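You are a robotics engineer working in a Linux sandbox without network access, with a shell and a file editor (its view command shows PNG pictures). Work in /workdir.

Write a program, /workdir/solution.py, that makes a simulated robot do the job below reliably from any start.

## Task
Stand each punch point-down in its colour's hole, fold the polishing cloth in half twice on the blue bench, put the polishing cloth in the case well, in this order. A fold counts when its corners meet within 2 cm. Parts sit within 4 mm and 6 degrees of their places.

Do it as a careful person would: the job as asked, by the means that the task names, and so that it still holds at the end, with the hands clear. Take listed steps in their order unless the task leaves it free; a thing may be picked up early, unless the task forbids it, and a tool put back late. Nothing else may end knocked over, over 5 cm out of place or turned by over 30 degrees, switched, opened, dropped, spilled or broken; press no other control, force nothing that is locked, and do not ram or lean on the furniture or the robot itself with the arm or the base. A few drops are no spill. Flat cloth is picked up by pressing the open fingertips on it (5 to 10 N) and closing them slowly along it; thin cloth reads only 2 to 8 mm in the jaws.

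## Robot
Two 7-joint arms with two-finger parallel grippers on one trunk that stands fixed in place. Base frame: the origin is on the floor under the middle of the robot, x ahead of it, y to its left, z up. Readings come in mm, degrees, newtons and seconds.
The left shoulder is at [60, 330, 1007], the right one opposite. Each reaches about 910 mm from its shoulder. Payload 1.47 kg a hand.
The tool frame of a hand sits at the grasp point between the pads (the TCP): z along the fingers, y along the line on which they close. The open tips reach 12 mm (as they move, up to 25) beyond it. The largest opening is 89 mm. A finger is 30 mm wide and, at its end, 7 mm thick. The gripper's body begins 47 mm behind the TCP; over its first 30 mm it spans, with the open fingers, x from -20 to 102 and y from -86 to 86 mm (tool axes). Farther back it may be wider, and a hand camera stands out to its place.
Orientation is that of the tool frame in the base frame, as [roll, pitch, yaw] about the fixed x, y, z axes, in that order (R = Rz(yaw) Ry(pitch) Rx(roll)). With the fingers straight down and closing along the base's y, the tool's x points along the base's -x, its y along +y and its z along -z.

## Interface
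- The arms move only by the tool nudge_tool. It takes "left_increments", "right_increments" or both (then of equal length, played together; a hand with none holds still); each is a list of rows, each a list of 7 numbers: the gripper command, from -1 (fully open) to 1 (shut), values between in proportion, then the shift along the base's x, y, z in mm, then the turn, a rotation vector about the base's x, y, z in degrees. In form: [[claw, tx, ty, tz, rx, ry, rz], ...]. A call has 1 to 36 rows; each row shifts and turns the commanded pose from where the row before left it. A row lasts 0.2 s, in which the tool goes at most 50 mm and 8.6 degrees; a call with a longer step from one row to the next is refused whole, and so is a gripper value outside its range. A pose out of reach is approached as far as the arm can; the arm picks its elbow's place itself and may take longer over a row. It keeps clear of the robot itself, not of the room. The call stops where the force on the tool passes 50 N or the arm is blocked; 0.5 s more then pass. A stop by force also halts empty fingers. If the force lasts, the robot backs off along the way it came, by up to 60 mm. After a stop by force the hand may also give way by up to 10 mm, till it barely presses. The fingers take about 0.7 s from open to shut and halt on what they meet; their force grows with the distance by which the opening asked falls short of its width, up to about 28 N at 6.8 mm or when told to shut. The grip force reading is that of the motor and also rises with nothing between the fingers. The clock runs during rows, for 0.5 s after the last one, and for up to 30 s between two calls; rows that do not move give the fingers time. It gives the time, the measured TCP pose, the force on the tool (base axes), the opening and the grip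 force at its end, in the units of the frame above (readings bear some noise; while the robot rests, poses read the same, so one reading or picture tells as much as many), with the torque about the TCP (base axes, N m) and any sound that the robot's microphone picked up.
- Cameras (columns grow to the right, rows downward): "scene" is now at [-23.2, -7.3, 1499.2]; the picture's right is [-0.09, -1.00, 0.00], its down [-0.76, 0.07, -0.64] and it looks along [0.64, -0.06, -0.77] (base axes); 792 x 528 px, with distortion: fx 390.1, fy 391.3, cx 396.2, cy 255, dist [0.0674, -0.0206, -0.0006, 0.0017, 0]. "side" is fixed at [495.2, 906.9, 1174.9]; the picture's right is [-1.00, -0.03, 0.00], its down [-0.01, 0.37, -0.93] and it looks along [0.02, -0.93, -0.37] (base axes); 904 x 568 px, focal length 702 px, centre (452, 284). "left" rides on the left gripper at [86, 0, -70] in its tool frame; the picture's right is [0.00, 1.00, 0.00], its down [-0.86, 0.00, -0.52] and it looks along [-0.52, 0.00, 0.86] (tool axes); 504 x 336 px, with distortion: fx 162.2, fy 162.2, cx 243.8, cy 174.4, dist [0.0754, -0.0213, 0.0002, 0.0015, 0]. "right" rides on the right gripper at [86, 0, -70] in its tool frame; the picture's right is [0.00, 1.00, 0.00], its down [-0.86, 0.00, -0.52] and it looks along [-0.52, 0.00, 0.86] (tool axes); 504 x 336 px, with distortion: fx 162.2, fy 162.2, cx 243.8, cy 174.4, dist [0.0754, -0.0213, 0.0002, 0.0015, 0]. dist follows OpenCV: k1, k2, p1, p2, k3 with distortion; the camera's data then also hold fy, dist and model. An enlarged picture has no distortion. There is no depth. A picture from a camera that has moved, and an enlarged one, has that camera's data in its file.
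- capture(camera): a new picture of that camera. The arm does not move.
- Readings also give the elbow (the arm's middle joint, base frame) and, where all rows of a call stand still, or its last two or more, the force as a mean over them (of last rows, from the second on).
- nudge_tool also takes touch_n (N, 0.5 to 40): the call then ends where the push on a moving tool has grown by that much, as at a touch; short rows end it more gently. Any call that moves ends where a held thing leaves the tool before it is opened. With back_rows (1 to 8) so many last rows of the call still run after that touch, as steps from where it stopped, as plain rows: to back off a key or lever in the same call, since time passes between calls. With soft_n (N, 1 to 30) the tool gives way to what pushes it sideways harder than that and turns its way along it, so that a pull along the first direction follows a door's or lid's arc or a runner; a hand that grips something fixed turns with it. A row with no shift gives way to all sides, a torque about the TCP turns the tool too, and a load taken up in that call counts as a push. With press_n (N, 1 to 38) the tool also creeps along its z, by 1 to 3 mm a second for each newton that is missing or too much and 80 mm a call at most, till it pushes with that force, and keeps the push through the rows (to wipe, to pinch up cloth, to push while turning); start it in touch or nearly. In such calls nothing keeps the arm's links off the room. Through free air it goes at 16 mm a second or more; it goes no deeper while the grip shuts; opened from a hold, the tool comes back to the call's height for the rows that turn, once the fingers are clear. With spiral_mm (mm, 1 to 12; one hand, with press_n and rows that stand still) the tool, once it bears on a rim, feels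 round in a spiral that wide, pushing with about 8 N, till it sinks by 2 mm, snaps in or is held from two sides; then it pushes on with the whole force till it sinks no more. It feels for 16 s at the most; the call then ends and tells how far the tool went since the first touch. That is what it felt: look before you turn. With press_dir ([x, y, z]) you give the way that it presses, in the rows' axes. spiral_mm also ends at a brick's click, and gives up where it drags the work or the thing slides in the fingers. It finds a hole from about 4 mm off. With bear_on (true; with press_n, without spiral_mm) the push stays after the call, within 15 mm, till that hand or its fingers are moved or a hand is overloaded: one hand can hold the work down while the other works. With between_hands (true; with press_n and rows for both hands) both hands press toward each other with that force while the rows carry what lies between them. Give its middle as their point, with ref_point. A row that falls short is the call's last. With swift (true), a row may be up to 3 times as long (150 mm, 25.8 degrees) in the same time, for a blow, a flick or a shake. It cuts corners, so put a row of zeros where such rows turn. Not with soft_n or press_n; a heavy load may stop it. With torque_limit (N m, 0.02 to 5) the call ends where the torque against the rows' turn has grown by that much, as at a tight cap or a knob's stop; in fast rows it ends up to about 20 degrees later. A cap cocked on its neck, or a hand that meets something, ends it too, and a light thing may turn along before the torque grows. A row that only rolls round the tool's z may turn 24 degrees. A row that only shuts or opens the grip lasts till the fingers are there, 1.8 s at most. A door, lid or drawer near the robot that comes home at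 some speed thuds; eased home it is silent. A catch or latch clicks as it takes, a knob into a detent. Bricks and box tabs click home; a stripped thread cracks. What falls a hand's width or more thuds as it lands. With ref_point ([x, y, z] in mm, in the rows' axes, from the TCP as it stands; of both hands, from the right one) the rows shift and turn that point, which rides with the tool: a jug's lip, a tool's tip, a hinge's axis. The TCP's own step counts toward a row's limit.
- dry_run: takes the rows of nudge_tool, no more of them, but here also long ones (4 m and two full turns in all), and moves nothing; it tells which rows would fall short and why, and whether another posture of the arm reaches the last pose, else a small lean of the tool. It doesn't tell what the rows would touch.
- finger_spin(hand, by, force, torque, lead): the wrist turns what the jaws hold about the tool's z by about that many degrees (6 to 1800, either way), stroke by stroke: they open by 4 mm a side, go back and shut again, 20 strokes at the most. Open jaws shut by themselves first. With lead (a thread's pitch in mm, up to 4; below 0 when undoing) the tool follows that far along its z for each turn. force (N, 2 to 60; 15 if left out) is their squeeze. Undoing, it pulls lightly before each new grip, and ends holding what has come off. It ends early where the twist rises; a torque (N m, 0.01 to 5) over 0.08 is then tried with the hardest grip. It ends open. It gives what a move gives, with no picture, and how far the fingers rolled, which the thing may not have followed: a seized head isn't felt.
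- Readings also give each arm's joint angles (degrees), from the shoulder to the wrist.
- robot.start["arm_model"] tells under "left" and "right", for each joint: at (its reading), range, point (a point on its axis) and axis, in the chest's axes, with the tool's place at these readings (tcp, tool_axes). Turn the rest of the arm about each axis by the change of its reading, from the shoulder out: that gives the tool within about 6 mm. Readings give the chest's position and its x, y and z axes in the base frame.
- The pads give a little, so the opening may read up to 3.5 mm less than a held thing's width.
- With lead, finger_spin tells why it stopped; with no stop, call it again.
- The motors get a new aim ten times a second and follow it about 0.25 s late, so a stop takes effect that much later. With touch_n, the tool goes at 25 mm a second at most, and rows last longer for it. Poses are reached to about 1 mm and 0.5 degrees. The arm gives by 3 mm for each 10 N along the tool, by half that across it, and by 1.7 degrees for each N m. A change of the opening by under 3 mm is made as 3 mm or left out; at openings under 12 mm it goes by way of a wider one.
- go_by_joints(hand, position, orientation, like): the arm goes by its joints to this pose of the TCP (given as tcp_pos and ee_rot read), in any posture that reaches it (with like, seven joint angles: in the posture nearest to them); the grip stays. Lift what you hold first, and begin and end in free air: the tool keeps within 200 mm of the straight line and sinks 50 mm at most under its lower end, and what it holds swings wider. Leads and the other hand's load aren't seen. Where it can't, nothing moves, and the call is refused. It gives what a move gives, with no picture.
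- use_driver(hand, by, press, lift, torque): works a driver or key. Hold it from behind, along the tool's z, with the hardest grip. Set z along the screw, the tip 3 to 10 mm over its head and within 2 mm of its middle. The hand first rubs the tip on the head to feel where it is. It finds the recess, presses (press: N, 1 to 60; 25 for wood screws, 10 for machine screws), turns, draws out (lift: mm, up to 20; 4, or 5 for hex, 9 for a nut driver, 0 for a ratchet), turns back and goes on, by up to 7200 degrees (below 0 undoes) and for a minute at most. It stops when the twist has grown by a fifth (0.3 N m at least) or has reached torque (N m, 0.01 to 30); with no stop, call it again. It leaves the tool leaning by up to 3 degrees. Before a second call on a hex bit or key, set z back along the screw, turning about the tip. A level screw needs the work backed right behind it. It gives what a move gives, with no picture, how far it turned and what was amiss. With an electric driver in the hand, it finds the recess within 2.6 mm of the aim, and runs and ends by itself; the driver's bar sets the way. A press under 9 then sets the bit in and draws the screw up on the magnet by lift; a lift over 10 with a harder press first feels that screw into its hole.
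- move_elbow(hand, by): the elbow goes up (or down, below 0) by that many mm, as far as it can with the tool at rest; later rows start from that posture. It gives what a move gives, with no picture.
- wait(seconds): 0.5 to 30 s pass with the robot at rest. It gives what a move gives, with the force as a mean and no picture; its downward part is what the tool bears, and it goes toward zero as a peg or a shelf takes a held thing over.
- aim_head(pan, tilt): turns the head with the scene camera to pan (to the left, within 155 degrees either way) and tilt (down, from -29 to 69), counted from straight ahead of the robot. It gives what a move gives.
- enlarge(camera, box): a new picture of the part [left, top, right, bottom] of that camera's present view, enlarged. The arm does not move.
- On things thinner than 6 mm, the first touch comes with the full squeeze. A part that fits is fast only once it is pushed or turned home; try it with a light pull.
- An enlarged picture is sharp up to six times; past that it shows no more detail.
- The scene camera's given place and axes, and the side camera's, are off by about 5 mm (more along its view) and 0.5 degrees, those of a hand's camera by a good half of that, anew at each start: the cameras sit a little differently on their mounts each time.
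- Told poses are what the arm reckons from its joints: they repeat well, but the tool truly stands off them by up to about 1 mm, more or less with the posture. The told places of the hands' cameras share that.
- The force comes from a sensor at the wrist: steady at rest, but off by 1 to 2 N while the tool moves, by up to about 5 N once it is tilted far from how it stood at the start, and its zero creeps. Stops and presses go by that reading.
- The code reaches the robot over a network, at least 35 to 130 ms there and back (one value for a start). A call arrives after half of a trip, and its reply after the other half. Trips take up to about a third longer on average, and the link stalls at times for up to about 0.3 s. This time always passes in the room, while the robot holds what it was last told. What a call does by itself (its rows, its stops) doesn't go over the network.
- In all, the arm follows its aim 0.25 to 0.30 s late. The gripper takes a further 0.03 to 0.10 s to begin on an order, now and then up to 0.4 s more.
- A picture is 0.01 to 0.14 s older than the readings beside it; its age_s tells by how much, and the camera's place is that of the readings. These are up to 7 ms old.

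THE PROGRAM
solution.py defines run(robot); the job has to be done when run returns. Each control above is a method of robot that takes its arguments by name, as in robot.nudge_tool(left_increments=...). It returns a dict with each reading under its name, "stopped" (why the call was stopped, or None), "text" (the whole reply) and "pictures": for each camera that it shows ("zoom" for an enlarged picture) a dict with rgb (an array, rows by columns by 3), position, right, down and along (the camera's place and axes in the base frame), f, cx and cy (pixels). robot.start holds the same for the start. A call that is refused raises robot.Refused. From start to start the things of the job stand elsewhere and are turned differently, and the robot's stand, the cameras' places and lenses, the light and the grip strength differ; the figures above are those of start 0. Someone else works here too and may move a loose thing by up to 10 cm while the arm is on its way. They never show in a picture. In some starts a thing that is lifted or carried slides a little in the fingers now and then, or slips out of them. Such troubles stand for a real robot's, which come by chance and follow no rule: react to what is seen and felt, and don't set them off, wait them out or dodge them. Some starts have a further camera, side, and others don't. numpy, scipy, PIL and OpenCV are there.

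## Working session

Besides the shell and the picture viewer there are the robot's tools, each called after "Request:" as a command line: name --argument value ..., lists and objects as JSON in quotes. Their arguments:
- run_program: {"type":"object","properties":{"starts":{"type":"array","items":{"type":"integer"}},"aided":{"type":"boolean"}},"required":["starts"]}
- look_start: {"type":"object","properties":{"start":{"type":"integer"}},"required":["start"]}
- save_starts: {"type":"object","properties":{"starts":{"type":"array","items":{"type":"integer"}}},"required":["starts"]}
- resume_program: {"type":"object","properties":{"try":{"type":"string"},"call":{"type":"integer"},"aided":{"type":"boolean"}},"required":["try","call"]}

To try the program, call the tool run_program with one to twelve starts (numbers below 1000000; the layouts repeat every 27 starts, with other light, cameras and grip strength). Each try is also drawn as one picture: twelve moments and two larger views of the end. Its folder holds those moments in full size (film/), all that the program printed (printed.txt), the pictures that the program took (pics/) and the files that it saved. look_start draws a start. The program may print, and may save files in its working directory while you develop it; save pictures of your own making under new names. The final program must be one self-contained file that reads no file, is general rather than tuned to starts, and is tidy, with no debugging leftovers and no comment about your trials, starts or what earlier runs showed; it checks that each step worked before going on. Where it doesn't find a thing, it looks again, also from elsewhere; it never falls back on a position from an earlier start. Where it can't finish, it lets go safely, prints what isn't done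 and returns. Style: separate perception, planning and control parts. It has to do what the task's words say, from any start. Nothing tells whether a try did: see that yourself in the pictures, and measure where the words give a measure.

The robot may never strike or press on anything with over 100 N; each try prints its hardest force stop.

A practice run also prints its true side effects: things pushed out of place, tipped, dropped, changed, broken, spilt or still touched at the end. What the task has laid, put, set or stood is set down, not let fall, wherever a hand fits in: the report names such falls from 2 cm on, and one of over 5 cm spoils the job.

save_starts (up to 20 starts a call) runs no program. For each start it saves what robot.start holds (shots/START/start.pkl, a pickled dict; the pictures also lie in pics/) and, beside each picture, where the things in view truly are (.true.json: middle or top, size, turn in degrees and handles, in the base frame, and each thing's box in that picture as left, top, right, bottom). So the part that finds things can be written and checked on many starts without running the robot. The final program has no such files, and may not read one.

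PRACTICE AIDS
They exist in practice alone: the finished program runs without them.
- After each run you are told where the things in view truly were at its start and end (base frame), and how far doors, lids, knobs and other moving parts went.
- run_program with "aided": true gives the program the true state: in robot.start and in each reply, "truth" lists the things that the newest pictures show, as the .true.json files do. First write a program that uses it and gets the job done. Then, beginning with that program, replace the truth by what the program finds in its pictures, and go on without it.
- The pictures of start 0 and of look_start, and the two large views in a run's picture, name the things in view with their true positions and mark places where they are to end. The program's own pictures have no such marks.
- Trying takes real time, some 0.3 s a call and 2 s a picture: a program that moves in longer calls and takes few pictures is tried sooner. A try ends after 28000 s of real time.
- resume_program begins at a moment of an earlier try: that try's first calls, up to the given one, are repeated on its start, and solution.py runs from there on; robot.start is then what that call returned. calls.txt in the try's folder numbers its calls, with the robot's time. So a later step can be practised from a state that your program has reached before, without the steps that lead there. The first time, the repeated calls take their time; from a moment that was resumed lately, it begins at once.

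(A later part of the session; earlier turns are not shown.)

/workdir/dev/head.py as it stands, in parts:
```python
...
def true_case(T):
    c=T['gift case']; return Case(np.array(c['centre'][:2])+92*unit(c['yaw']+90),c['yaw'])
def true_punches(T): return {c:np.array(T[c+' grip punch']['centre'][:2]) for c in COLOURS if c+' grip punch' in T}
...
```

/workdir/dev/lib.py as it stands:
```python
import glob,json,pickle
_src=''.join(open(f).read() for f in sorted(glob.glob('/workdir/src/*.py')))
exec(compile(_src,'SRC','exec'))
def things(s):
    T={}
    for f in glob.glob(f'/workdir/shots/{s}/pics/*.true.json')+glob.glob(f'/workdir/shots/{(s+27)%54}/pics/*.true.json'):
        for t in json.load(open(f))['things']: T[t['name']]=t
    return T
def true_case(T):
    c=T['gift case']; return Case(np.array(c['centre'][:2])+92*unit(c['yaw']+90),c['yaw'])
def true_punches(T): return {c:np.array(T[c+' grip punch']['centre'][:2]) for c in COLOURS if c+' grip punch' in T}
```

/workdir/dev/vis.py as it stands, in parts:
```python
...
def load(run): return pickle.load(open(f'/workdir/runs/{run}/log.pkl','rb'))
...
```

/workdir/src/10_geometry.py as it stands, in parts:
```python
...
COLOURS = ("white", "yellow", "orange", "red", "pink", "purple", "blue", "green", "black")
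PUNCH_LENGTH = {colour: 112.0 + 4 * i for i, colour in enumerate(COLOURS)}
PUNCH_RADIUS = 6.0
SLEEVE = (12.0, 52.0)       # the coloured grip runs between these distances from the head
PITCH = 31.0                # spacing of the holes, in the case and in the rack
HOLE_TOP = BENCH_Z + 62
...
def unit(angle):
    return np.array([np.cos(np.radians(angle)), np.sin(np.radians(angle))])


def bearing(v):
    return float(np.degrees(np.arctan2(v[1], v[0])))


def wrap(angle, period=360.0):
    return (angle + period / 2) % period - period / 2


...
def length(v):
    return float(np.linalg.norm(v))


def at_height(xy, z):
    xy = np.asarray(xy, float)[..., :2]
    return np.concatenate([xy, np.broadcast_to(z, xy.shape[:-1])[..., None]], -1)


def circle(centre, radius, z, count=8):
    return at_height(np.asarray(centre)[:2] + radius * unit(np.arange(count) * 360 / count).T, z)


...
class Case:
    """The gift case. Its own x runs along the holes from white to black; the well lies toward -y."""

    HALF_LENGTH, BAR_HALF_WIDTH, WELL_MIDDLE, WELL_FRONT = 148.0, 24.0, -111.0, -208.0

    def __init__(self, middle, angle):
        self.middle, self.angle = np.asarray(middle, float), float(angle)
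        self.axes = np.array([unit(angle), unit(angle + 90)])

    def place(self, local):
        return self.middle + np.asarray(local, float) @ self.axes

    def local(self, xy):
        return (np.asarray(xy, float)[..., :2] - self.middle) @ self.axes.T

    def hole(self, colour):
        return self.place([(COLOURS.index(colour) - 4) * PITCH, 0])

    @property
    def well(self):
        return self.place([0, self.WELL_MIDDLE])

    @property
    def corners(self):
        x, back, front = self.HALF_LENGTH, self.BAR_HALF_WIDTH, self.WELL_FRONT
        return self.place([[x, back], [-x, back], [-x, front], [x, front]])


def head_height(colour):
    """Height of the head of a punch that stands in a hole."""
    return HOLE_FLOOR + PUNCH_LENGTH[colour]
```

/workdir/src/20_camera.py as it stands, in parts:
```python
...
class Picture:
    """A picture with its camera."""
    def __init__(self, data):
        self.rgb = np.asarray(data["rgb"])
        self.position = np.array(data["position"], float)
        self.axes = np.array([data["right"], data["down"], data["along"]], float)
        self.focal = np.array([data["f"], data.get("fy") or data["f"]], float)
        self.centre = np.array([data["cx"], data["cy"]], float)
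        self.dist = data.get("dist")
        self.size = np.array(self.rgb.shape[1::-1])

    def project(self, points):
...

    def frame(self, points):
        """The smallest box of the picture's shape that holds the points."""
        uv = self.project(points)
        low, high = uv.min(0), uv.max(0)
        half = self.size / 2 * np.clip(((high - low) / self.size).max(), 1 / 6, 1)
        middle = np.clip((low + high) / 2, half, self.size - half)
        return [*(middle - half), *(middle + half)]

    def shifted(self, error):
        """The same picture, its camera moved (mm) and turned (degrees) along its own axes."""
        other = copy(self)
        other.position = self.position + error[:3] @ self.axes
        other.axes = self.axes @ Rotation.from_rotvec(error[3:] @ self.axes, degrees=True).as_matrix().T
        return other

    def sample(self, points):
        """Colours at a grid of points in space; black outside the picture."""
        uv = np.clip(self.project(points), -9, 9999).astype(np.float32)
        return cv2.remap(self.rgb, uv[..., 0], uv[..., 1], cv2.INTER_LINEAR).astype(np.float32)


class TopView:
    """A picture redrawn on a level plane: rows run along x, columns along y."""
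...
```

View /workdir/v/a.png

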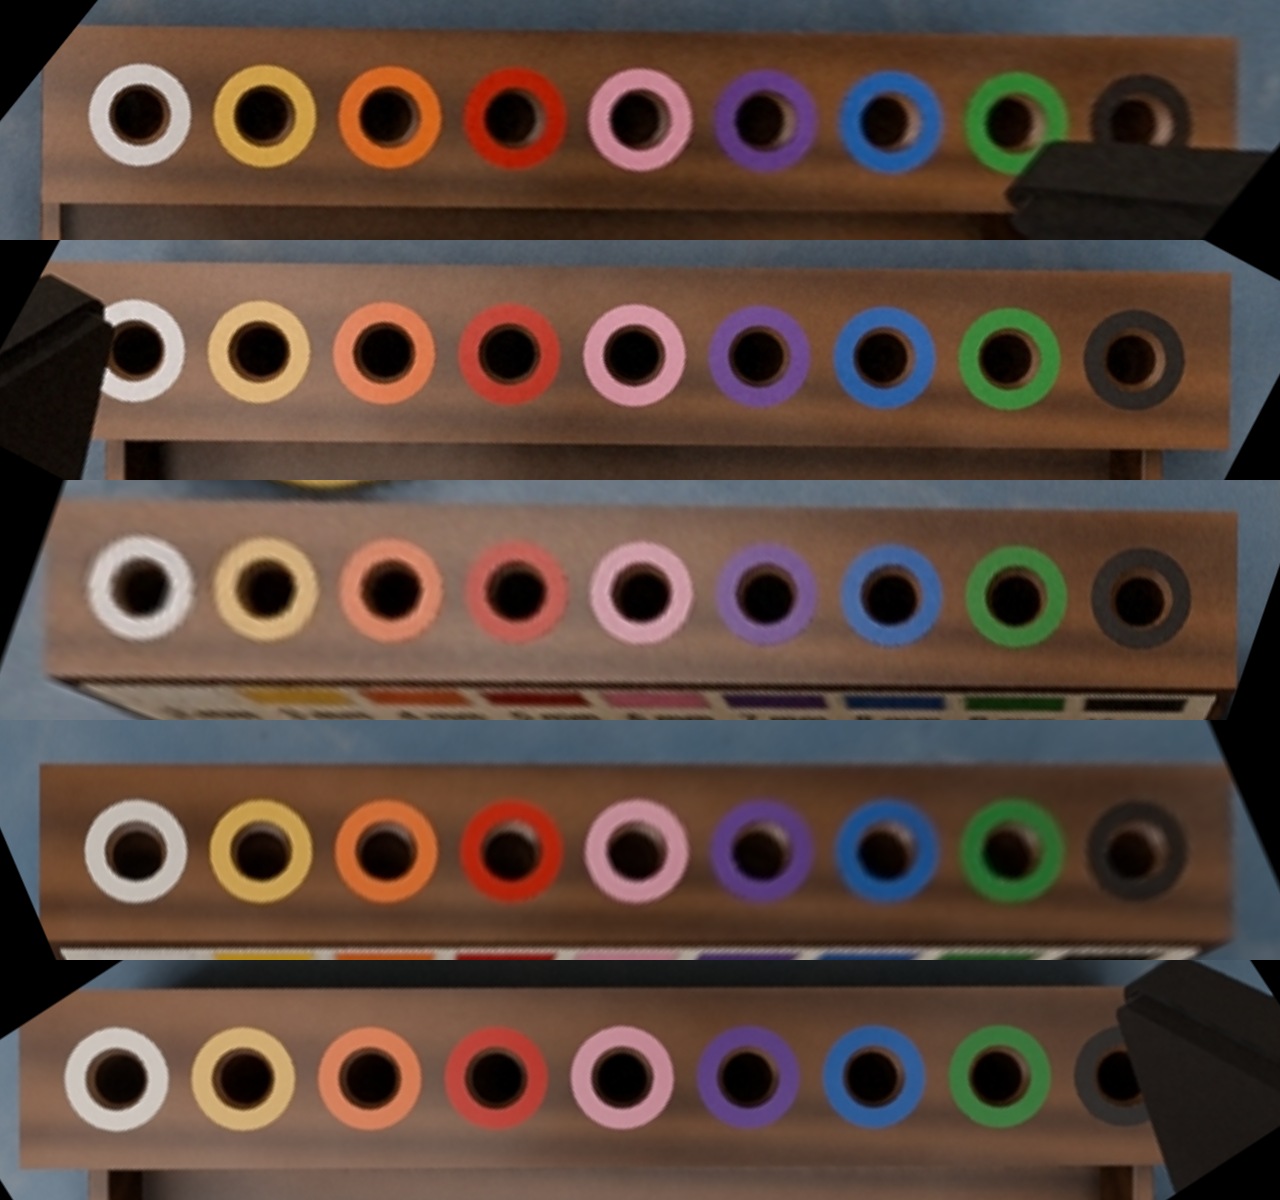

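```bash
cd /workdir; python - <<'E'
s=open('src/10_geometry.py').read()
s=s.replace("PITCH = 31.0                # spacing","PITCH = 30.9                # spacing")
s=s.replace("HALF_LENGTH, BAR_HALF_WIDTH, WELL_MIDDLE, WELL_FRONT = 148.0, 24.0, -111.0, -208.0","HALF_LENGTH, BAR_HALF_WIDTH, WELL_MIDDLE, WELL_FRONT = 148.0, 22.0, -113.0, -210.0\n    RING = (7.7, 12.6)")
open('src/10_geometry.py','w').write(s)
s=open('src/20_camera.py').read()
s=s.replace('''    def frame(self, points):''','''    def meet(self, seen_at, other):
        """Where the rays to these points end on their level if the camera truly stands like `other`."""
        rays = (seen_at - self.position) @ self.axes.T @ other.axes
        return other.position + rays * ((seen_at[..., 2] - other.position[2]) / rays[..., 2])[..., None]

    def frame(self, points):''')
s=s.replace('''        """Colours at a grid of points in space; black outside the picture."""
        uv = np.clip(self.project(points), -9, 9999).astype(np.float32)
        return cv2.remap(self.rgb, uv[..., 0], uv[..., 1], cv2.INTER_LINEAR).astype(np.float32)
''','''        """Colours at a grid of points in space; black outside the picture."""
        uv = np.clip(self.project(points), -9, 9999).astype(np.float32)
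        return cv2.remap(self.rgb, uv[..., 0], uv[..., 1], cv2.INTER_LINEAR)
''').replace('self.rgb = np.asarray(data["rgb"])','self.rgb = np.asarray(data["rgb"], np.float32)')
s+='''

def best_match(view, pattern, angles):
    """(likeness, middle, angle) of the place where the view looks most like the pattern."""
    count = len(view.rgb)
    best = (-1.0, None, None)
    for angle in angles:
        spin = cv2.getRotationMatrix2D(((count - 1) / 2,) * 2, float(angle), 1.0)
        turned = cv2.warpAffine(view.rgb, spin, (count, count), flags=cv2.WARP_INVERSE_MAP | cv2.INTER_LINEAR)
        _, likeness, _, corner = cv2.minMaxLoc(cv2.matchTemplate(turned, pattern, cv2.TM_CCOEFF_NORMED))
        if likeness > best[0]:
            column, row = spin @ [corner[0] + (pattern.shape[1] - 1) / 2, corner[1] + (pattern.shape[0] - 1) / 2, 1]
            best = (likeness, view.origin + view.cell * np.array([row, column]), float(angle))
    return best


def pattern_grid(half_length, half_width, cell):
    rows, columns = (np.arange(-int(half / cell), int(half / cell) + 1) * cell for half in (half_length, half_width))
    return np.stack(np.meshgrid(rows, columns, indexing="ij"), -1)


def edge_strength(picture, points, normals):
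    """0 to 1 for each set of points: how plainly the colour changes across them."""
    inside, outside = (np.sqrt(picture.sample(points + side * normals) + 12) for side in (-1, 1))
    return np.tanh(np.linalg.norm(inside - outside, axis=-1) / 2).mean(-1)


def snap(picture, points, normals, reach):
    """(strength, shift): the level shift, within reach, that lays a model's edges on the picture's."""
    shift = np.zeros(3)
    for half, step in ((reach, 0.5), (0.6, 0.1)):
        shifts = shift + at_height(pattern_grid(half, half, step).reshape(-1, 2), 0)
        strength = edge_strength(picture, points + shifts[:, None], normals)
        shift = shifts[np.argmax(strength)]
    return float(strength.max()), shift[:2]
'''
open('src/20_camera.py','w').write(s)
E
cat > src/25_case_seen.py <<'E'


RING_RGB = {"white": (200, 192, 186), "yellow": (205, 162, 85), "orange": (208, 112, 55), "red": (175, 55, 38),
            "pink": (200, 140, 152), "purple": (100, 70, 132), "blue": (50, 95, 158), "green": (62, 128, 62),
            "black": (50, 45, 42)}
SLEEVE_RGB = {"white": (160, 155, 147), "yellow": (130, 92, 5), "orange": (168, 68, 3), "red": (110, 8, 4),
              "pink": (172, 102, 124), "purple": (46, 28, 68), "blue": (6, 55, 108), "green": (11, 87, 34),
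              "black": (15, 14, 14)}
WOOD_RGB = (112, 74, 50)


def case_pattern(cell):
    grid = pattern_grid(Case.HALF_LENGTH, Case.BAR_HALF_WIDTH - 2, cell / 3)
    pattern = np.full(grid.shape[:2] + (3,), WOOD_RGB, np.float32)
    for colour in COLOURS:
        radius = np.linalg.norm(grid - Case([0, 0], 0).hole(colour), axis=-1)
        pattern[radius < Case.RING[1]] = RING_RGB[colour]
        pattern[radius < Case.RING[0]] = (25, 15, 10)
    return cv2.resize(pattern, None, fx=1 / 3, fy=1 / 3, interpolation=cv2.INTER_AREA)


def ring_edges(xy):
    """Points on the two rims of a ring, with the short normals across which to compare."""
    outward = circle([0, 0], 1, 0, 40)
    points = [at_height(xy, HOLE_TOP) + radius * outward for radius in Case.RING]
    return np.concatenate(points), 0.7 * np.concatenate([outward, outward])


def fit_case(picture, case):
    """The case laid exactly on the rings that the picture shows, starting from a near guess."""
    def edges(p):
        points, normals = zip(*(ring_edges(Case(p[:2], p[2] / 2).hole(colour)) for colour in COLOURS))
        return np.concatenate(points), np.concatenate(normals)

    guesses = [(*snap(picture, *(a[::3] for a in edges([*case.middle, 2 * angle])), 3.0), angle)
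               for angle in case.angle + np.arange(-2, 2.1, 0.5)]
    _, shift, angle = max(guesses, key=lambda guess: guess[0])
    start = np.array([*(case.middle + shift), 2 * angle])
    fit = optimize.minimize(lambda p: -edge_strength(picture, *(a[None] for a in edges(p)))[0], start,
                            method="Nelder-Mead", options=dict(
                                initial_simplex=start + np.vstack([np.zeros(3), 0.5 * np.eye(3)]), xatol=0.05))
    return Case(fit.x[:2], fit.x[2] / 2)


def find_case(picture, around, half):
    view = TopView(picture, around, half + Case.HALF_LENGTH, HOLE_TOP, cell=3.0)
    likeness, middle, angle = best_match(view, case_pattern(view.cell), np.arange(0, 360, 3))
    return fit_case(picture, Case(middle, angle)) if likeness > 0.42 else None


def find_hole(picture, colour, near, reach):
    """The middle of that colour's ring, if it lies within reach of `near`."""
    strength, shift = snap(picture, *ring_edges(near), reach)
    return near + shift if strength > 0.42 else None


def mount_error(sightings):
    """How a hand's camera sits off its told place, from pictures of the rings taken in different poses.
    `sightings` pairs each picture with the case as found in it."""
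    rings = [(picture, colour, at_height(xy, HOLE_TOP)) for picture, case in sightings for colour in COLOURS
             if (xy := find_hole(picture, colour, case.hole(colour), 2.0)) is not None]

    def misfit(p):
        true = Case(p[6:8], p[8])
        off = [picture.meet(seen, picture.shifted(p[:6]))[:2] - true.hole(colour) for picture, colour, seen in rings]
        return np.r_[np.ravel(off) / 0.8, p[:3] / 2.0, p[3:6] / 0.3]

    last = sightings[-1][1]
    fit = optimize.least_squares(misfit, [*np.zeros(6), *last.middle, last.angle], loss="soft_l1")
    return fit.x[:6], Case(fit.x[6:8], fit.x[8])


Rack = namedtuple("Rack", "middle angle punches")


def rack_pattern(cell):
    grid = np.abs(pattern_grid(166, 40, cell))
    inside = np.clip((np.array([150.0, 25.0]) - grid) / cell + 0.5, 0, 1)
    return inside.prod(-1).astype(np.float32)


def rack_match(picture, around, half, angles, cell):
    """The rack's top is the one long pale-grey rectangle on the bench."""
    view = TopView(picture, around, half + 170, HOLE_TOP, cell)
    view.rgb = np.ascontiguousarray(view.rgb.min(-1))
    return best_match(view, rack_pattern(cell), angles)


def sleeve_mismatch(picture, colour, xy):
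    """How unlike that colour's sleeve the picture is where the sleeve of a punch standing at xy would be."""
    heights = head_height(colour) - np.linspace(SLEEVE[0] + 6, SLEEVE[1] - 4, 12)
    toward = PUNCH_RADIUS * unit(bearing(picture.position[:2] - xy) + np.array([-25, 0, 25])).T
    seen = picture.sample(at_height(np.tile(xy + toward[:, None], (1, 12, 1)), heights))
    seen, known = np.log(np.median(seen.reshape(-1, 3), 0) + 14), np.log(np.add(SLEEVE_RGB[colour], 14))
    brightness = np.mean(seen - known)
    return length(seen - known - brightness) + 0.35 * abs(brightness)


def find_rack(picture, around, half):
    """The rack, with the punches that stand in it by colour."""
    likeness, middle, angle = rack_match(picture, around, half, np.arange(-90, 90, 3), 4.0)
    if likeness < 0.5:
        return None
    _, middle, angle = rack_match(picture, middle, 12, angle + np.arange(-3, 3.1, 0.5), 1.0)
    slots = middle + np.outer(np.arange(-4, 5) * PITCH, unit(angle))
    mismatch = np.array([[sleeve_mismatch(picture, colour, xy) for xy in slots] for colour in COLOURS])
    pairs = zip(*optimize.linear_sum_assignment(mismatch))
    return Rack(middle, angle, {COLOURS[i]: slots[k] for i, k in pairs})


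def punch_edges(picture, colour, xy):
    """The edges that the camera sees on a standing punch: its sides, its head and the sleeve's ends."""
    top, facing = head_height(colour), bearing(picture.position[:2] - xy)
    points, normals = [], []
    for side in (-1, 1):
        outward = np.r_[unit(facing + side * 86), 0]
        for drop in np.linspace(2, SLEEVE[1], 24):
            points.append(at_height(xy, top - drop) + (PUNCH_RADIUS + 0.1) * outward)
            normals.append(0.5 * outward)
    for outward in circle([0, 0], 1, 0, 32):
        points.append(at_height(xy, top) + HEAD_RADIUS * outward)
        normals.append(0.5 * outward)
    for drop, angle in product(SLEEVE, np.linspace(-65, 65, 12)):
        outward = np.r_[unit(facing + angle), 0]
        points.append(at_height(xy, top - drop) + PUNCH_RADIUS * outward)
        normals.append(0.5 * outward)
    return np.array(points), np.array(normals)


def find_punch(picture, colour, near, reach):
    """Where that colour's punch stands upright and fully down, if within reach of `near`."""
    strength, shift = snap(picture, *punch_edges(picture, colour, near), reach)
    return near + shift if strength > 0.4 and sleeve_mismatch(picture, colour, near + shift) < 0.8 else None
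E
sed -i 's/^PUNCH_RADIUS = 6.0/PUNCH_RADIUS = 6.0\nHEAD_RADIUS = 5.0           # of the flat on the head/' src/10_geometry.py
sed -i 's/+92\*unit/+94*unit/' dev/lib.py dev/head.py
cat > dev/t_case.py <<'E'
from lib import *
import time
np.set_printoptions(precision=2,suppress=True,linewidth=200)
ims=[]
for s in (0,5,20):
    L=pickle.load(open(f'/workdir/runs/022_start{s}/log.pkl','rb')); T=things(s); tc=true_case(T); P=true_punches(T)
    for e in L[:2]:
        p=Picture(e['pic']); t=time.time(); view=TopView(p,[620,-100],400+148,HOLE_TOP,3.0); m=best_match(view,case_pattern(3),np.arange(0,360,3)); c=find_case(p,[620,-100],400)
        r=rack_match(p,[620,-100],400,np.arange(-90,90,3),4.)
        print(s,'scene',m[0],c.middle-tc.middle,wrap(c.angle-tc.angle),'rack',r[0],r[1]-P['blue'],r[2],bearing(P['pink']-P['purple']),time.time()-t)
    sight=[]
    for e in L:
        if e['tag']=='cal':
            p=Picture(e['pic']); c=find_case(p,tc.middle,40); sight.append((p,c)); print('  cal',c.middle-tc.middle,wrap(c.angle-tc.angle),np.array([snap(p,*ring_edges(c.hole(k)),2)[0] for k in COLOURS]))
    err,c=mount_error(sight); print('  err',err,c.middle-tc.middle,wrap(c.angle-tc.angle))
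    for p,_ in sight:
        q=p.shifted(err); print('    ',np.array([snap(q,*ring_edges(c.hole(k)),2)[1] for k in COLOURS]).ravel())
    for e in L:
        p=Picture(e['pic']).shifted(err); k=e['tag'].split()[-1]
        if e['tag']=='rack' and e['pic'].get('dist') is None:
            r=find_rack(p,P['blue'],40); print('  rack',r.angle,np.array([r.punches[k]-P[k] for k in COLOURS]).ravel(),np.array([sleeve_mismatch(p,k,r.punches[k]) for k in COLOURS]))
            z=[snap(p,*punch_edges(p,k,P[k]),5) for k in COLOURS]; print('      ',np.array([a[0] for a in z]),np.array([a[1] for a in z]).ravel())
        if e['cam']!='right' or e['pic'].get('dist') is not None: continue
        if e['tag'].startswith('over'): print('  ',e['tag'],snap(p,*ring_edges(c.hole(k)),8))
        if e['tag'][:4] in('hove','done'):
            xy=P[k] if e['tag'][0]=='h' else c.hole(k); st,sh=snap(p,*punch_edges(p,k,xy),8); print('  ',e['tag'],'%.2f'%st,sh,'%.2f'%sleeve_mismatch(p,k,xy+sh))
            im=e['pic']['rgb'].copy()
            for u,v in p.project(punch_edges(p,k,xy+sh)[0]): cv2.circle(im,(int(round(u)),int(round(v))),1,(255,0,0),-1)
            ims.append(im[:,130:374])
cv2.imwrite('/workdir/v/a.png',np.vstack([np.hstack(ims[i:i+6]) for i in (0,6,12)])[:,:,::-1])
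E
cd dev; python t_case.py
```

```text
0 scene 0.7863478064537048 [-13.59   7.77] -0.4702768046727215 rack 0.5754448175430298 [-356.  111.] -90.0 -5.3198939178068505 4.5649919509887695
0 scene 0.7848485708236694 [-13.99   6.94] -0.5388070929313926 rack 1.0 [414.54 251.58] -87.0 -5.3198939178068505 4.132793188095093
  cal [-0.58  0.1 ] -0.4613265110501743 [1.   1.   0.98 0.93 1.   0.89 0.95 0.83 0.66]
  cal [-1.59  1.41] -0.5007768744557097 [0.86 0.99 0.95 0.9  1.   0.94 0.98 0.94 0.89]
  cal [0.59 1.29] -0.4981900907431509 [0.98 0.96 0.89 0.73 0.98 0.83 0.94 0.91 0.83]
  err [ 0.93  0.29  2.47  0.1  -0.01 -0.31] [-0.51  0.37] -0.2171250421926061
     [-0.1  0.  -0.1 -0.1  0.  -0.1 -0.1 -0.1  0.  -0.1  0.  -0.2  0.  -0.4  0.  -0.4 -0.3 -0.3]
     [ 0.1  0.2 -0.2  0.4 -0.1  0.4  0.   0.4  0.1  0.4  0.1  0.3  0.2  0.3  0.3  0.2  0.7  0.1]
     [-0.4  0.  -0.4  0.  -0.4  0.1 -0.3 -0.1 -0.2  0.   0.   0.   0.  -0.1  0.  -0.2  0.2 -0.2]
  rack -5.0 [-0.5   1.99 -0.63  0.77 -0.94  1.61 -1.07  1.38 -1.16  1.92 -0.42  0.46 -1.29  1.69 -1.72  2.3  -0.85  1.07] [0.09 0.14 0.09 0.14 0.13 0.08 0.06 0.22 0.09]
       [0.63 0.76 0.69 0.76 0.58 0.74 0.72 0.58 0.79] [-0.7  0.6 -0.9 -0.4 -0.7  0.5 -0.9  0.1 -1.   0.6 -0.3 -0.5 -0.9  0.6 -1.3  1.  -0.6  0.1]
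   hover black 0.88 [-0.8  0.3] 0.35
   over black (0.6711281538009644, array([ 0.9, -0.1]))
   done black 0.74 [ 1.3 -0.8] 0.30
   hover green 0.85 [-1.4  1.3] 0.94
   over green (0.7643996477127075, array([ 0.4, -0.6]))
   done green 0.79 [-1.  -1.6] 0.88
   hover blue 0.85 [-0.8  0.9] 1.14
   over blue (0.7747340798377991, array([ 0.6, -0.3]))
   done blue 0.83 [-0.1 -0.3] 1.08
5 scene 0.7196094393730164 [ 3.38 -8.68] -0.5224851440860903 rack 0.729118287563324 [-405.  326.] -90.0 -13.029194807943744 4.102396249771118
5 scene 0.7955763936042786 [ 2.25 -9.52] -0.5572343523858763 rack 1.0 [551.83 452.52] -87.0 -13.029194807943744 3.7498366832733154
  cal [-2.59  2.16] 0.1040825280866784 [1.   1.   0.97 0.89 0.99 0.83 0.89 0.77 0.73]
  cal [1.3  4.65] 0.26665197583906775 [1.   0.99 0.96 0.88 1.   0.92 0.97 0.89 0.52]
  cal [4.75 1.78] 0.23873256506158214 [0.99 0.99 0.95 0.82 0.99 0.89 0.95 0.9  0.78]
  err [ 1.2   1.19  3.73 -0.03  0.46  0.17] [0.3  0.52] 0.10456265345396787
     [ 0.1  0.4 -0.1  0.  -0.1 -0.1 -0.3 -0.3 -0.4 -0.5 -0.3 -0.5 -0.4 -0.7 -0.5 -0.7 -0.4 -0.7]
     [ 1.1  0.9  1.   0.7  1.   0.5  0.9  0.4  0.8  0.2  0.7  0.   0.6 -0.1  0.6 -0.4  0.4 -0.6]
     [-0.5  0.2 -0.4  0.3 -0.4  0.3 -0.4  0.4 -0.3  0.2 -0.3  0.2 -0.4  0.  -0.3 -0.1 -0.2 -0.3]
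  rack -13.0 [-0.11  1.64  0.46  1.44  0.11  1.74 -0.33  1.54 -0.79  1.79  0.35  1.39 -0.22  1.59 -0.    1.69  0.57  1.49] [0.02 0.06 0.08 0.2  0.03 0.09 0.06 0.07 0.08]
       [0.6  0.75 0.71 0.77 0.58 0.69 0.7  0.63 0.8 ] [-0.4  0.2  0.4  0.5  0.8  0.3 -0.2  0.5 -0.2  0.6  0.2  0.3  0.   0.5  0.4  0.4  0.5  0.4]
   hover black 0.80 [0.4 0.9] 0.08
   over black (0.8619893789291382, array([-0.9, -0.5]))
   done black 0.30 [ 2.3 -5. ] 0.66
   hover green 0.83 [-1.1  0.8] 0.79
   over green (0.7931200265884399, array([-0.5, -0.2]))
   done green 0.71 [-1.  -0.6] 0.54
   hover blue 0.81 [-0.4  0.7] 0.80
   over blue (0.875308632850647, array([-0.3, -0.9]))
   done blue 0.82 [-2.1 -2.1] 0.38
20 scene 0.6773093342781067 [5.01 0.81] -0.03073563170670468 rack 0.6165652275085449 [-0.85  5.88] 18.0 16.167717654641642 3.832409143447876
20 scene 0.7515760064125061 [ 4.01 -0.03] -0.06586914806717914 rack 1.0 [454.62 426.73] -87.0 16.167717654641642 4.076716423034668
  cal [ 0.63 -2.41] 0.07087117833219736 [1.   1.   0.98 0.96 1.   0.94 0.99 0.93 0.88]
  cal [-2.66  0.18] 0.14703957518838706 [1.   1.   0.99 0.87 1.   0.88 0.92 0.86 0.86]
  cal [-2.23  3.01] -0.1515091005176714 [1.   1.   0.99 0.88 0.99 0.83 0.91 0.87 0.88]
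  err [ 0.31 -1.53  0.07  0.21 -0.02 -0.24] [-0.6   0.81] 0.29746504161741427
     [-0.4 -0.3 -0.1 -0.2  0.  -0.2  0.  -0.2  0.  -0.3  0.  -0.3  0.  -0.4  0.  -0.4 -0.1 -0.5]
     [ 0.8  0.6  0.9  0.5  0.9  0.5  0.8  0.6  0.7  0.4  0.5  0.2  0.3  0.3  0.1  0.3 -0.1  0.2]
     [ 0.  -0.4  0.  -0.3 -0.2 -0.1 -0.3 -0.3 -0.4 -0.1 -0.7  0.3 -0.8  0.1 -1.   0.2 -0.8 -0.1]
  rack 16.5 [ -98.27  108.63  -68.15  116.3  -187.9    81.85  -98.53  108.07 -158.64   91.4   168.24  186.73   19.61  142.96   19.87  143.51   49.98  151.18] [0.34 2.   2.2  2.16 0.54 0.68 1.28 1.15 0.82]
       [0.76 0.77 0.7  0.78 0.57 0.74 0.65 0.59 0.8 ] [-0.1  0.9  0.  -0.5 -0.8  1.1 -0.2  0.3 -1.2  1.7 -0.4  0.1 -0.6  0.5  0.   1.2  0.1 -0.2]
   hover black 0.80 [ 0.6 -0.2] 0.04
   over black (0.7217263579368591, array([-0.3,  0.5]))
   done black 0.76 [0.5 0.6] 0.18
   hover green 0.81 [0.6 0.4] 0.74
   over green (0.8065196871757507, array([-0.4,  0.2]))
   done green 0.78 [0.3 0.1] 0.72
   hover blue 0.83 [0.  0.2] 0.57
   over blue (0.8834482431411743, array([-0.4,  0.4]))
   done blue 0.80 [0.7 0.4] 0.58
```

View /workdir/v/a.png

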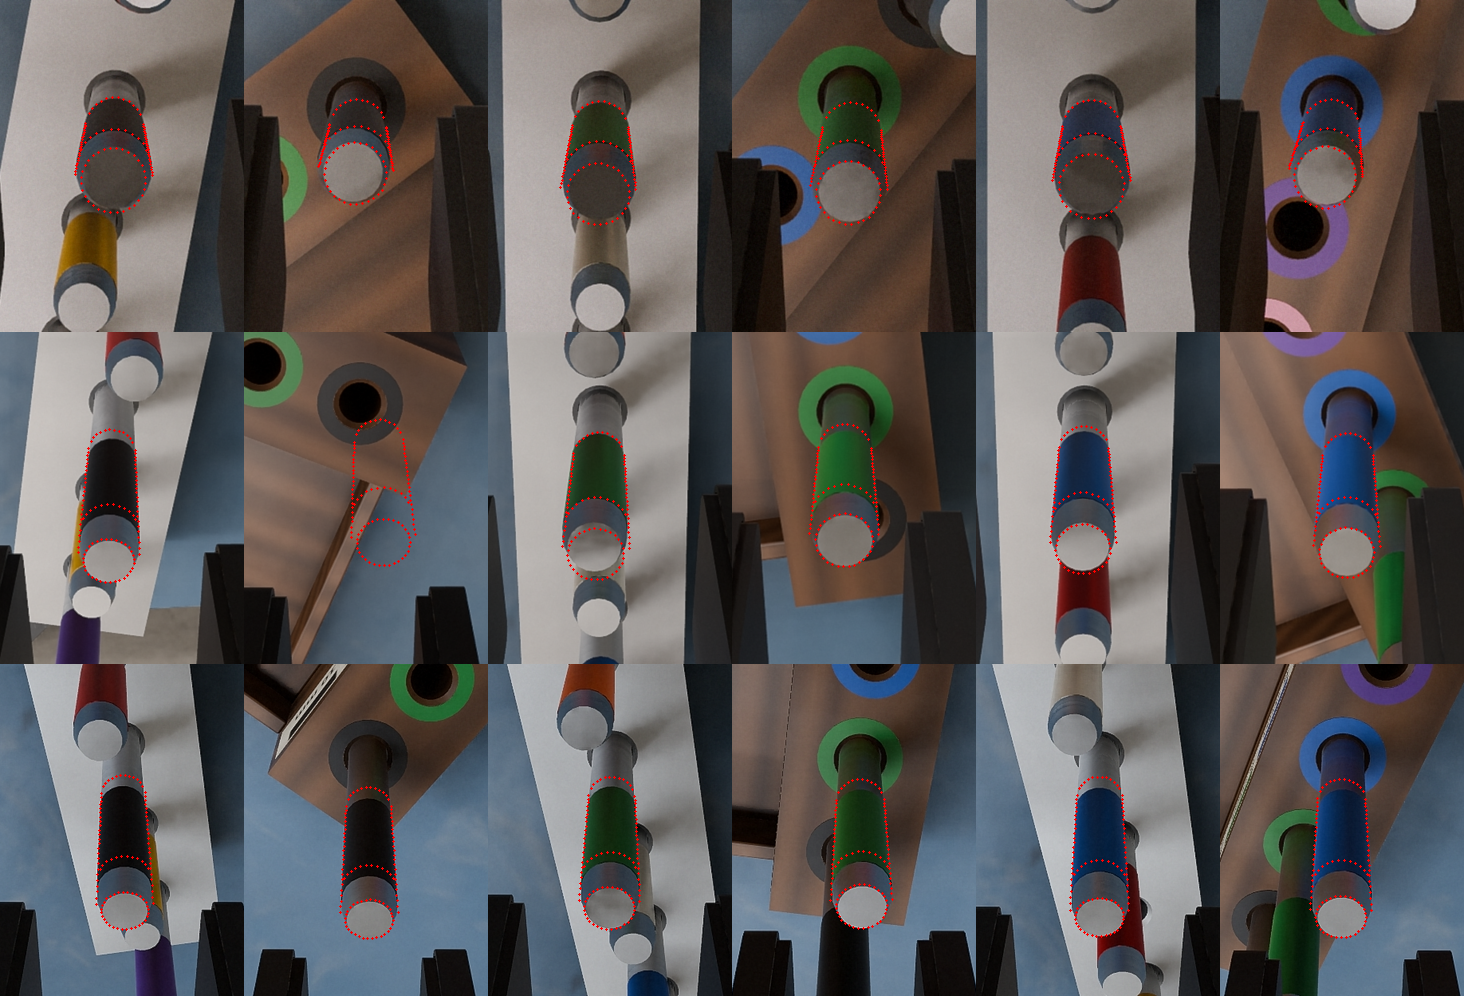

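```bash
cd /workdir; python - <<'E'
s=open('src/10_geometry.py').read()
s=s.replace("PITCH = 30.9 ","PITCH = 31.0 ").replace("SLEEVE = (12.0, 52.0) ","SLEEVE = (9.0, 45.0)  ").replace("HEAD_RADIUS = 5.0","HEAD_RADIUS = 4.9")
open('src/10_geometry.py','w').write(s)
s=open('src/25_case_seen.py').read()
a=s.index('def rack_match'); b=s.index('def punch_edges')
s=s[:a]+'''def rack_match(picture, around, half, angles, cell):
    """The rack's top is the one long pale-grey rectangle on the bench."""
    view = TopView(picture, around, half + 170, HOLE_TOP, cell)
    grain = 8 * (np.indices(view.xy.shape[:2]).sum(0) % 2)      # keeps plain areas from matching
    view.rgb = (view.rgb.min(-1) + grain).astype(np.float32)
    return best_match(view, rack_pattern(cell), angles)


def locate_rack(picture, around, half):
    """(middle, angle) of the rack, or None."""
    picture = only_bench(picture)
    likeness, middle, angle = rack_match(picture, around, half, np.arange(-90, 90, 3), 4.0)
    if likeness < 0.4:
        return None
    return rack_match(picture, middle, 12, angle + np.arange(-3, 3.1, 0.5), 1.0)[1:]


def tint(rgb):
    """A colour as a point that shade and glare move little: its hue, and a share of its brightness."""
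    hue, saturation, value = cv2.cvtColor(np.float32([[rgb]]) + 4, cv2.COLOR_RGB2HSV)[0, 0]
    return np.r_[1.5 * unit(hue) * np.clip((saturation - 0.15) / 0.35, 0, 1), 0.4 * np.log(value)]


def sleeve_mismatch(picture, colour, xy):
    """How unlike that colour's sleeve the picture is where the sleeve of a punch standing at xy would be."""
    heights = head_height(colour) - np.linspace(SLEEVE[0] + 6, SLEEVE[1] - 4, 12)
    toward = PUNCH_RADIUS * unit(bearing(picture.position[:2] - xy) + np.array([-25, 0, 25])).T
    seen = picture.sample(at_height(np.tile(xy + toward[:, None], (1, 12, 1)), heights))
    return length(tint(np.median(seen.reshape(-1, 3), 0)) - tint(SLEEVE_RGB[colour]))


def find_rack(picture, around, half, colours):
    """The rack, with the places of those punches among `colours` that stand in it."""
    located = locate_rack(picture, around, half)
    if located is None:
        return None
    middle, angle = located
    slots = middle + np.outer(np.arange(-4, 5) * PITCH, unit(angle))
    fits = [[snap(picture, *punch_edges(picture, colour, xy), 3.0) for xy in slots] for colour in colours]
    doubt = np.array([[sleeve_mismatch(picture, colour, xy + shift) + 2 * (1 - strength)
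                       for xy, (strength, shift) in zip(slots, row)] for colour, row in zip(colours, fits)])
    pairs = zip(*optimize.linear_sum_assignment(np.minimum(doubt, 1.4)))
    return Rack(middle, angle, {colours[i]: slots[k] + fits[i][k][1] for i, k in pairs if doubt[i, k] < 1.4})


'''+s[b:]
s=s.replace("if strength > 0.4 and sleeve_mismatch(picture, colour, near + shift) < 0.8","if strength > 0.5 and sleeve_mismatch(picture, colour, near + shift) < 1.1")
s='''

def bench_mask(picture):
    """The pixels that show the blue bench."""
    r, g, b = np.moveaxis(cv2.GaussianBlur(picture.rgb, (0, 0), 1.2), -1, 0)
    blueness = np.where(b > 45, (b - r) / (b + r + 1), 0)
    mask = ndimage.binary_opening(blueness > 0.5 * np.percentile(blueness, 88), iterations=2)
    patches, count = ndimage.label(mask)
    sizes = ndimage.sum(mask, patches, range(count + 1))
    return (sizes > 0.15 * sizes.max())[patches]


def only_bench(picture):
    """The picture with everything beyond the bench painted over in the bench's colour."""
    mask = bench_mask(picture)
    other = copy(picture)
    if mask.any():
        hull = cv2.fillConvexPoly(np.zeros(mask.shape, np.uint8), cv2.convexHull(np.argwhere(mask)[:, ::-1]), 1)
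        other.rgb = np.where(hull[..., None], picture.rgb, np.median(picture.rgb[mask], 0))
    return other
'''+s
open('src/25_case_seen.py','w').write(s)
E
cat > dev/t_scene.py <<'E'
from lib import *
import time
np.set_printoptions(precision=1,suppress=True,linewidth=200)
ims=[]
for s in range(40):
    st=pickle.load(open(f'/workdir/shots/{s}/start.pkl','rb')); p=Picture(st['pictures']['scene']); T=things(s); tc=true_case(T); P=true_punches(T)
    q=only_bench(p); ims.append(cv2.resize(q.rgb,(264,176),interpolation=cv2.INTER_AREA).astype(np.uint8))
    r=rack_match(q,[620,-100],420,np.arange(-90,90,3),4.)
    print(s,'%.2f'%r[0],r[1]-P['blue'],round(r[2]-bearing(P['pink']-P['purple'])),end=' | ' if s%3<2 else '\n')
cv2.imwrite('/workdir/v/a.png',np.vstack([np.hstack(ims[i:i+5]) for i in range(0,40,5)])[:,:,::-1])
E
cd dev; python t_scene.py; sed -i 's/r=find_rack(p,P\[.blue.\],40)/r=find_rack(p,P["blue"],40,COLOURS)/; s/for e in L\[:2\]:/for e in []:/; s#v/a.png#v/b.png#' t_case.py; python t_case.py | grep -v '^ *cal'
```

```text
0 0.59 [-356.  167.] -85 | 1 0.71 [415.2 726.4] 24 | 2 0.67 [300.2 607.4] 18
3 0.63 [-203.  542.] -100 | 4 0.72 [342.9 665. ] 18 | 5 0.61 [-193.  578.] -77
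6 0.57 [-327.  128.] -74 | 7 0.63 [ 351.6 -252.7] -34 | 8 0.68 [115.2 718.2] 11
9 0.74 [507. 688.] -80 | 10 0.66 [234.4 703.6] 33 | 11 0.59 [ 2.6 13.4] 0
12 0.62 [-184.  403.] -80 | 13 0.68 [243.  728.9] 39 | 14 0.66 [313.2 774.6] 40
15 0.66 [329.4 638.1] 0 | 16 0.67 [236.5 693.3] 17 | 17 0.71 [476.9 664.8] -85
18 0.57 [-286.  439.] -84 | 19 0.65 [ 372.4 -181.6] -28 | 20 0.67 [155.6 707.9] 8
21 0.69 [210.8 689.4] 20 | 22 0.61 [ 9.5 -2.9] 0 | 23 0.66 [196.1 688.4] -7
24 0.66 [205.  701.8] 16 | 25 0.58 [355.9 697.7] 13 | 26 0.65 [249.6 671.2] 24
27 0.58 [198.2 655.2] 26 | 28 0.70 [ -58.4 -163.6] -39 | 29 0.60 [ 345.3 -205.3] -24
30 0.65 [507.7 655. ] -88 | 31 0.65 [218.4 595.1] 18 | 32 0.67 [271.8 666.4] 34
33 0.61 [215.9 677.9] 19 | 34 0.69 [ 367.4 -149.9] -31 | 35 0.63 [380.3 596.6] -85
36 0.70 [216.6 743.6] 31 | 37 0.66 [233.7 664.3] 30 | 38 0.60 [312.  699.9] 9
39 0.61 [307.6 665.2] 31 |   err [ 0.83  0.16  1.74  0.08  0.02 -0.31] [-0.38  0.49] -0.23065725166100037
     [-0.1  0.   0.   0.   0.  -0.1 -0.1 -0.1  0.  -0.1  0.  -0.1  0.  -0.3  0.  -0.3 -0.2 -0.2]
     [ 0.2 -0.1 -0.2  0.3 -0.2  0.2 -0.1  0.3  0.   0.3  0.   0.2  0.1  0.2  0.2  0.1  0.5  0.1]
     [-0.3  0.  -0.3  0.  -0.2  0.1 -0.2  0.  -0.1  0.   0.   0.1  0.   0.   0.  -0.1  0.2 -0.2]
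  rack -5.0 [-0.7   0.77 -0.83 -0.22 -0.34  0.47 -0.87  0.38 -0.36  0.37 -0.61 -0.32 -0.88  0.57 -1.22  1.07 -0.75  0.08] [0.01 0.04 0.04 0.05 0.31 0.23 0.01 0.18 0.2 ]
       [0.74 0.83 0.78 0.9  0.66 0.84 0.83 0.68 0.92] [-0.7  0.7 -0.8 -0.1 -0.3  0.5 -0.9  0.4 -0.3  0.4 -0.7 -0.5 -0.9  0.6 -1.2  1.1 -0.8  0. ]
   hover black 0.88 [-0.4  0.3] 0.60
   over black (0.6705079078674316, array([ 0.4, -0.1]))
   done black 0.76 [ 1.  -0.5] 0.38
   hover green 0.86 [-0.8  1.3] 1.29
   over green (0.7656930685043335, array([ 0.5, -0.2]))
   done green 0.81 [-1.4 -1.4] 1.02
   hover blue 0.84 [-0.4  0.8] 0.82
   over blue (0.7742282152175903, array([ 0.2, -0.3]))
   done blue 0.83 [-0.1 -0.4] 0.65
  err [ 1.42  1.12  3.08 -0.03  0.42  0.17] [0.48 0.56] 0.08867134986348901
     [ 0.1  0.3  0.   0.1  0.  -0.1 -0.2 -0.2 -0.3 -0.4 -0.3 -0.3 -0.3 -0.6 -0.4 -0.6 -0.3 -0.6]
     [ 0.9  0.8  0.8  0.6  0.8  0.4  0.7  0.3  0.7  0.2  0.6  0.   0.5 -0.2  0.5 -0.4  0.3 -0.6]
     [-0.5  0.2 -0.4  0.2 -0.3  0.3 -0.4  0.3 -0.3  0.1 -0.3  0.2 -0.3  0.  -0.2 -0.1 -0.2 -0.3]
  rack -13.0 [-0.41  0.42  0.07  0.31  1.    0.67 -0.32  0.56  0.3   0.1  -0.04  0.48  0.08  0.49  0.59  0.54  0.47  0.34] [0.01 0.05 0.01 0.06 0.09 0.06 0.05 0.03 0.06]
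       [0.67 0.83 0.82 0.9  0.65 0.81 0.82 0.73 0.94] [-0.4  0.4  0.1  0.4  1.   0.6 -0.3  0.6  0.3  0.1  0.   0.5  0.   0.4  0.6  0.6  0.5  0.4]
   hover black 0.93 [0.3 0.7] 0.08
   over black (0.8644782900810242, array([-0.9, -0.3]))
   done black 0.32 [ 4.  -2.3] 1.11
   hover green 0.92 [0.3 0.6] 0.72
   over green (0.792868435382843, array([-0.6,  0. ]))
   done green 0.81 [-0.9 -0.3] 0.31
   hover blue 0.93 [0.2 0.4] 0.23
   over blue (0.8755146265029907, array([-0.4, -0.7]))
   done blue 0.85 [-2.  -1.8] 0.06
  err [ 0.23 -1.52 -0.64  0.21 -0.01 -0.22] [-0.49  0.86] 0.2875819559854733
     [-0.4 -0.3 -0.1 -0.2  0.  -0.2  0.  -0.2  0.  -0.3  0.1 -0.3  0.1 -0.3  0.  -0.4  0.  -0.5]
     [ 0.7  0.6  0.8  0.5  0.8  0.4  0.7  0.6  0.6  0.4  0.5  0.2  0.2  0.3  0.   0.3 -0.1  0.2]
     [ 0.  -0.4 -0.1 -0.3 -0.1 -0.2 -0.3 -0.2 -0.3 -0.1 -0.6  0.2 -0.7  0.1 -0.9  0.2 -0.7 -0.1]Traceback (most recent call last):
  File "/workdir/dev/t_case.py", line 21, in <module>
    r=find_rack(p,P["blue"],40,COLOURS); print('  rack',r.angle,np.array([r.punches[k]-P[k] for k in COLOURS]).ravel(),np.array([sleeve_mismatch(p,k,r.punches[k]) for k in COLOURS]))
                                                                          ~~~~~~~~~^^^
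KeyError: 'white'
```

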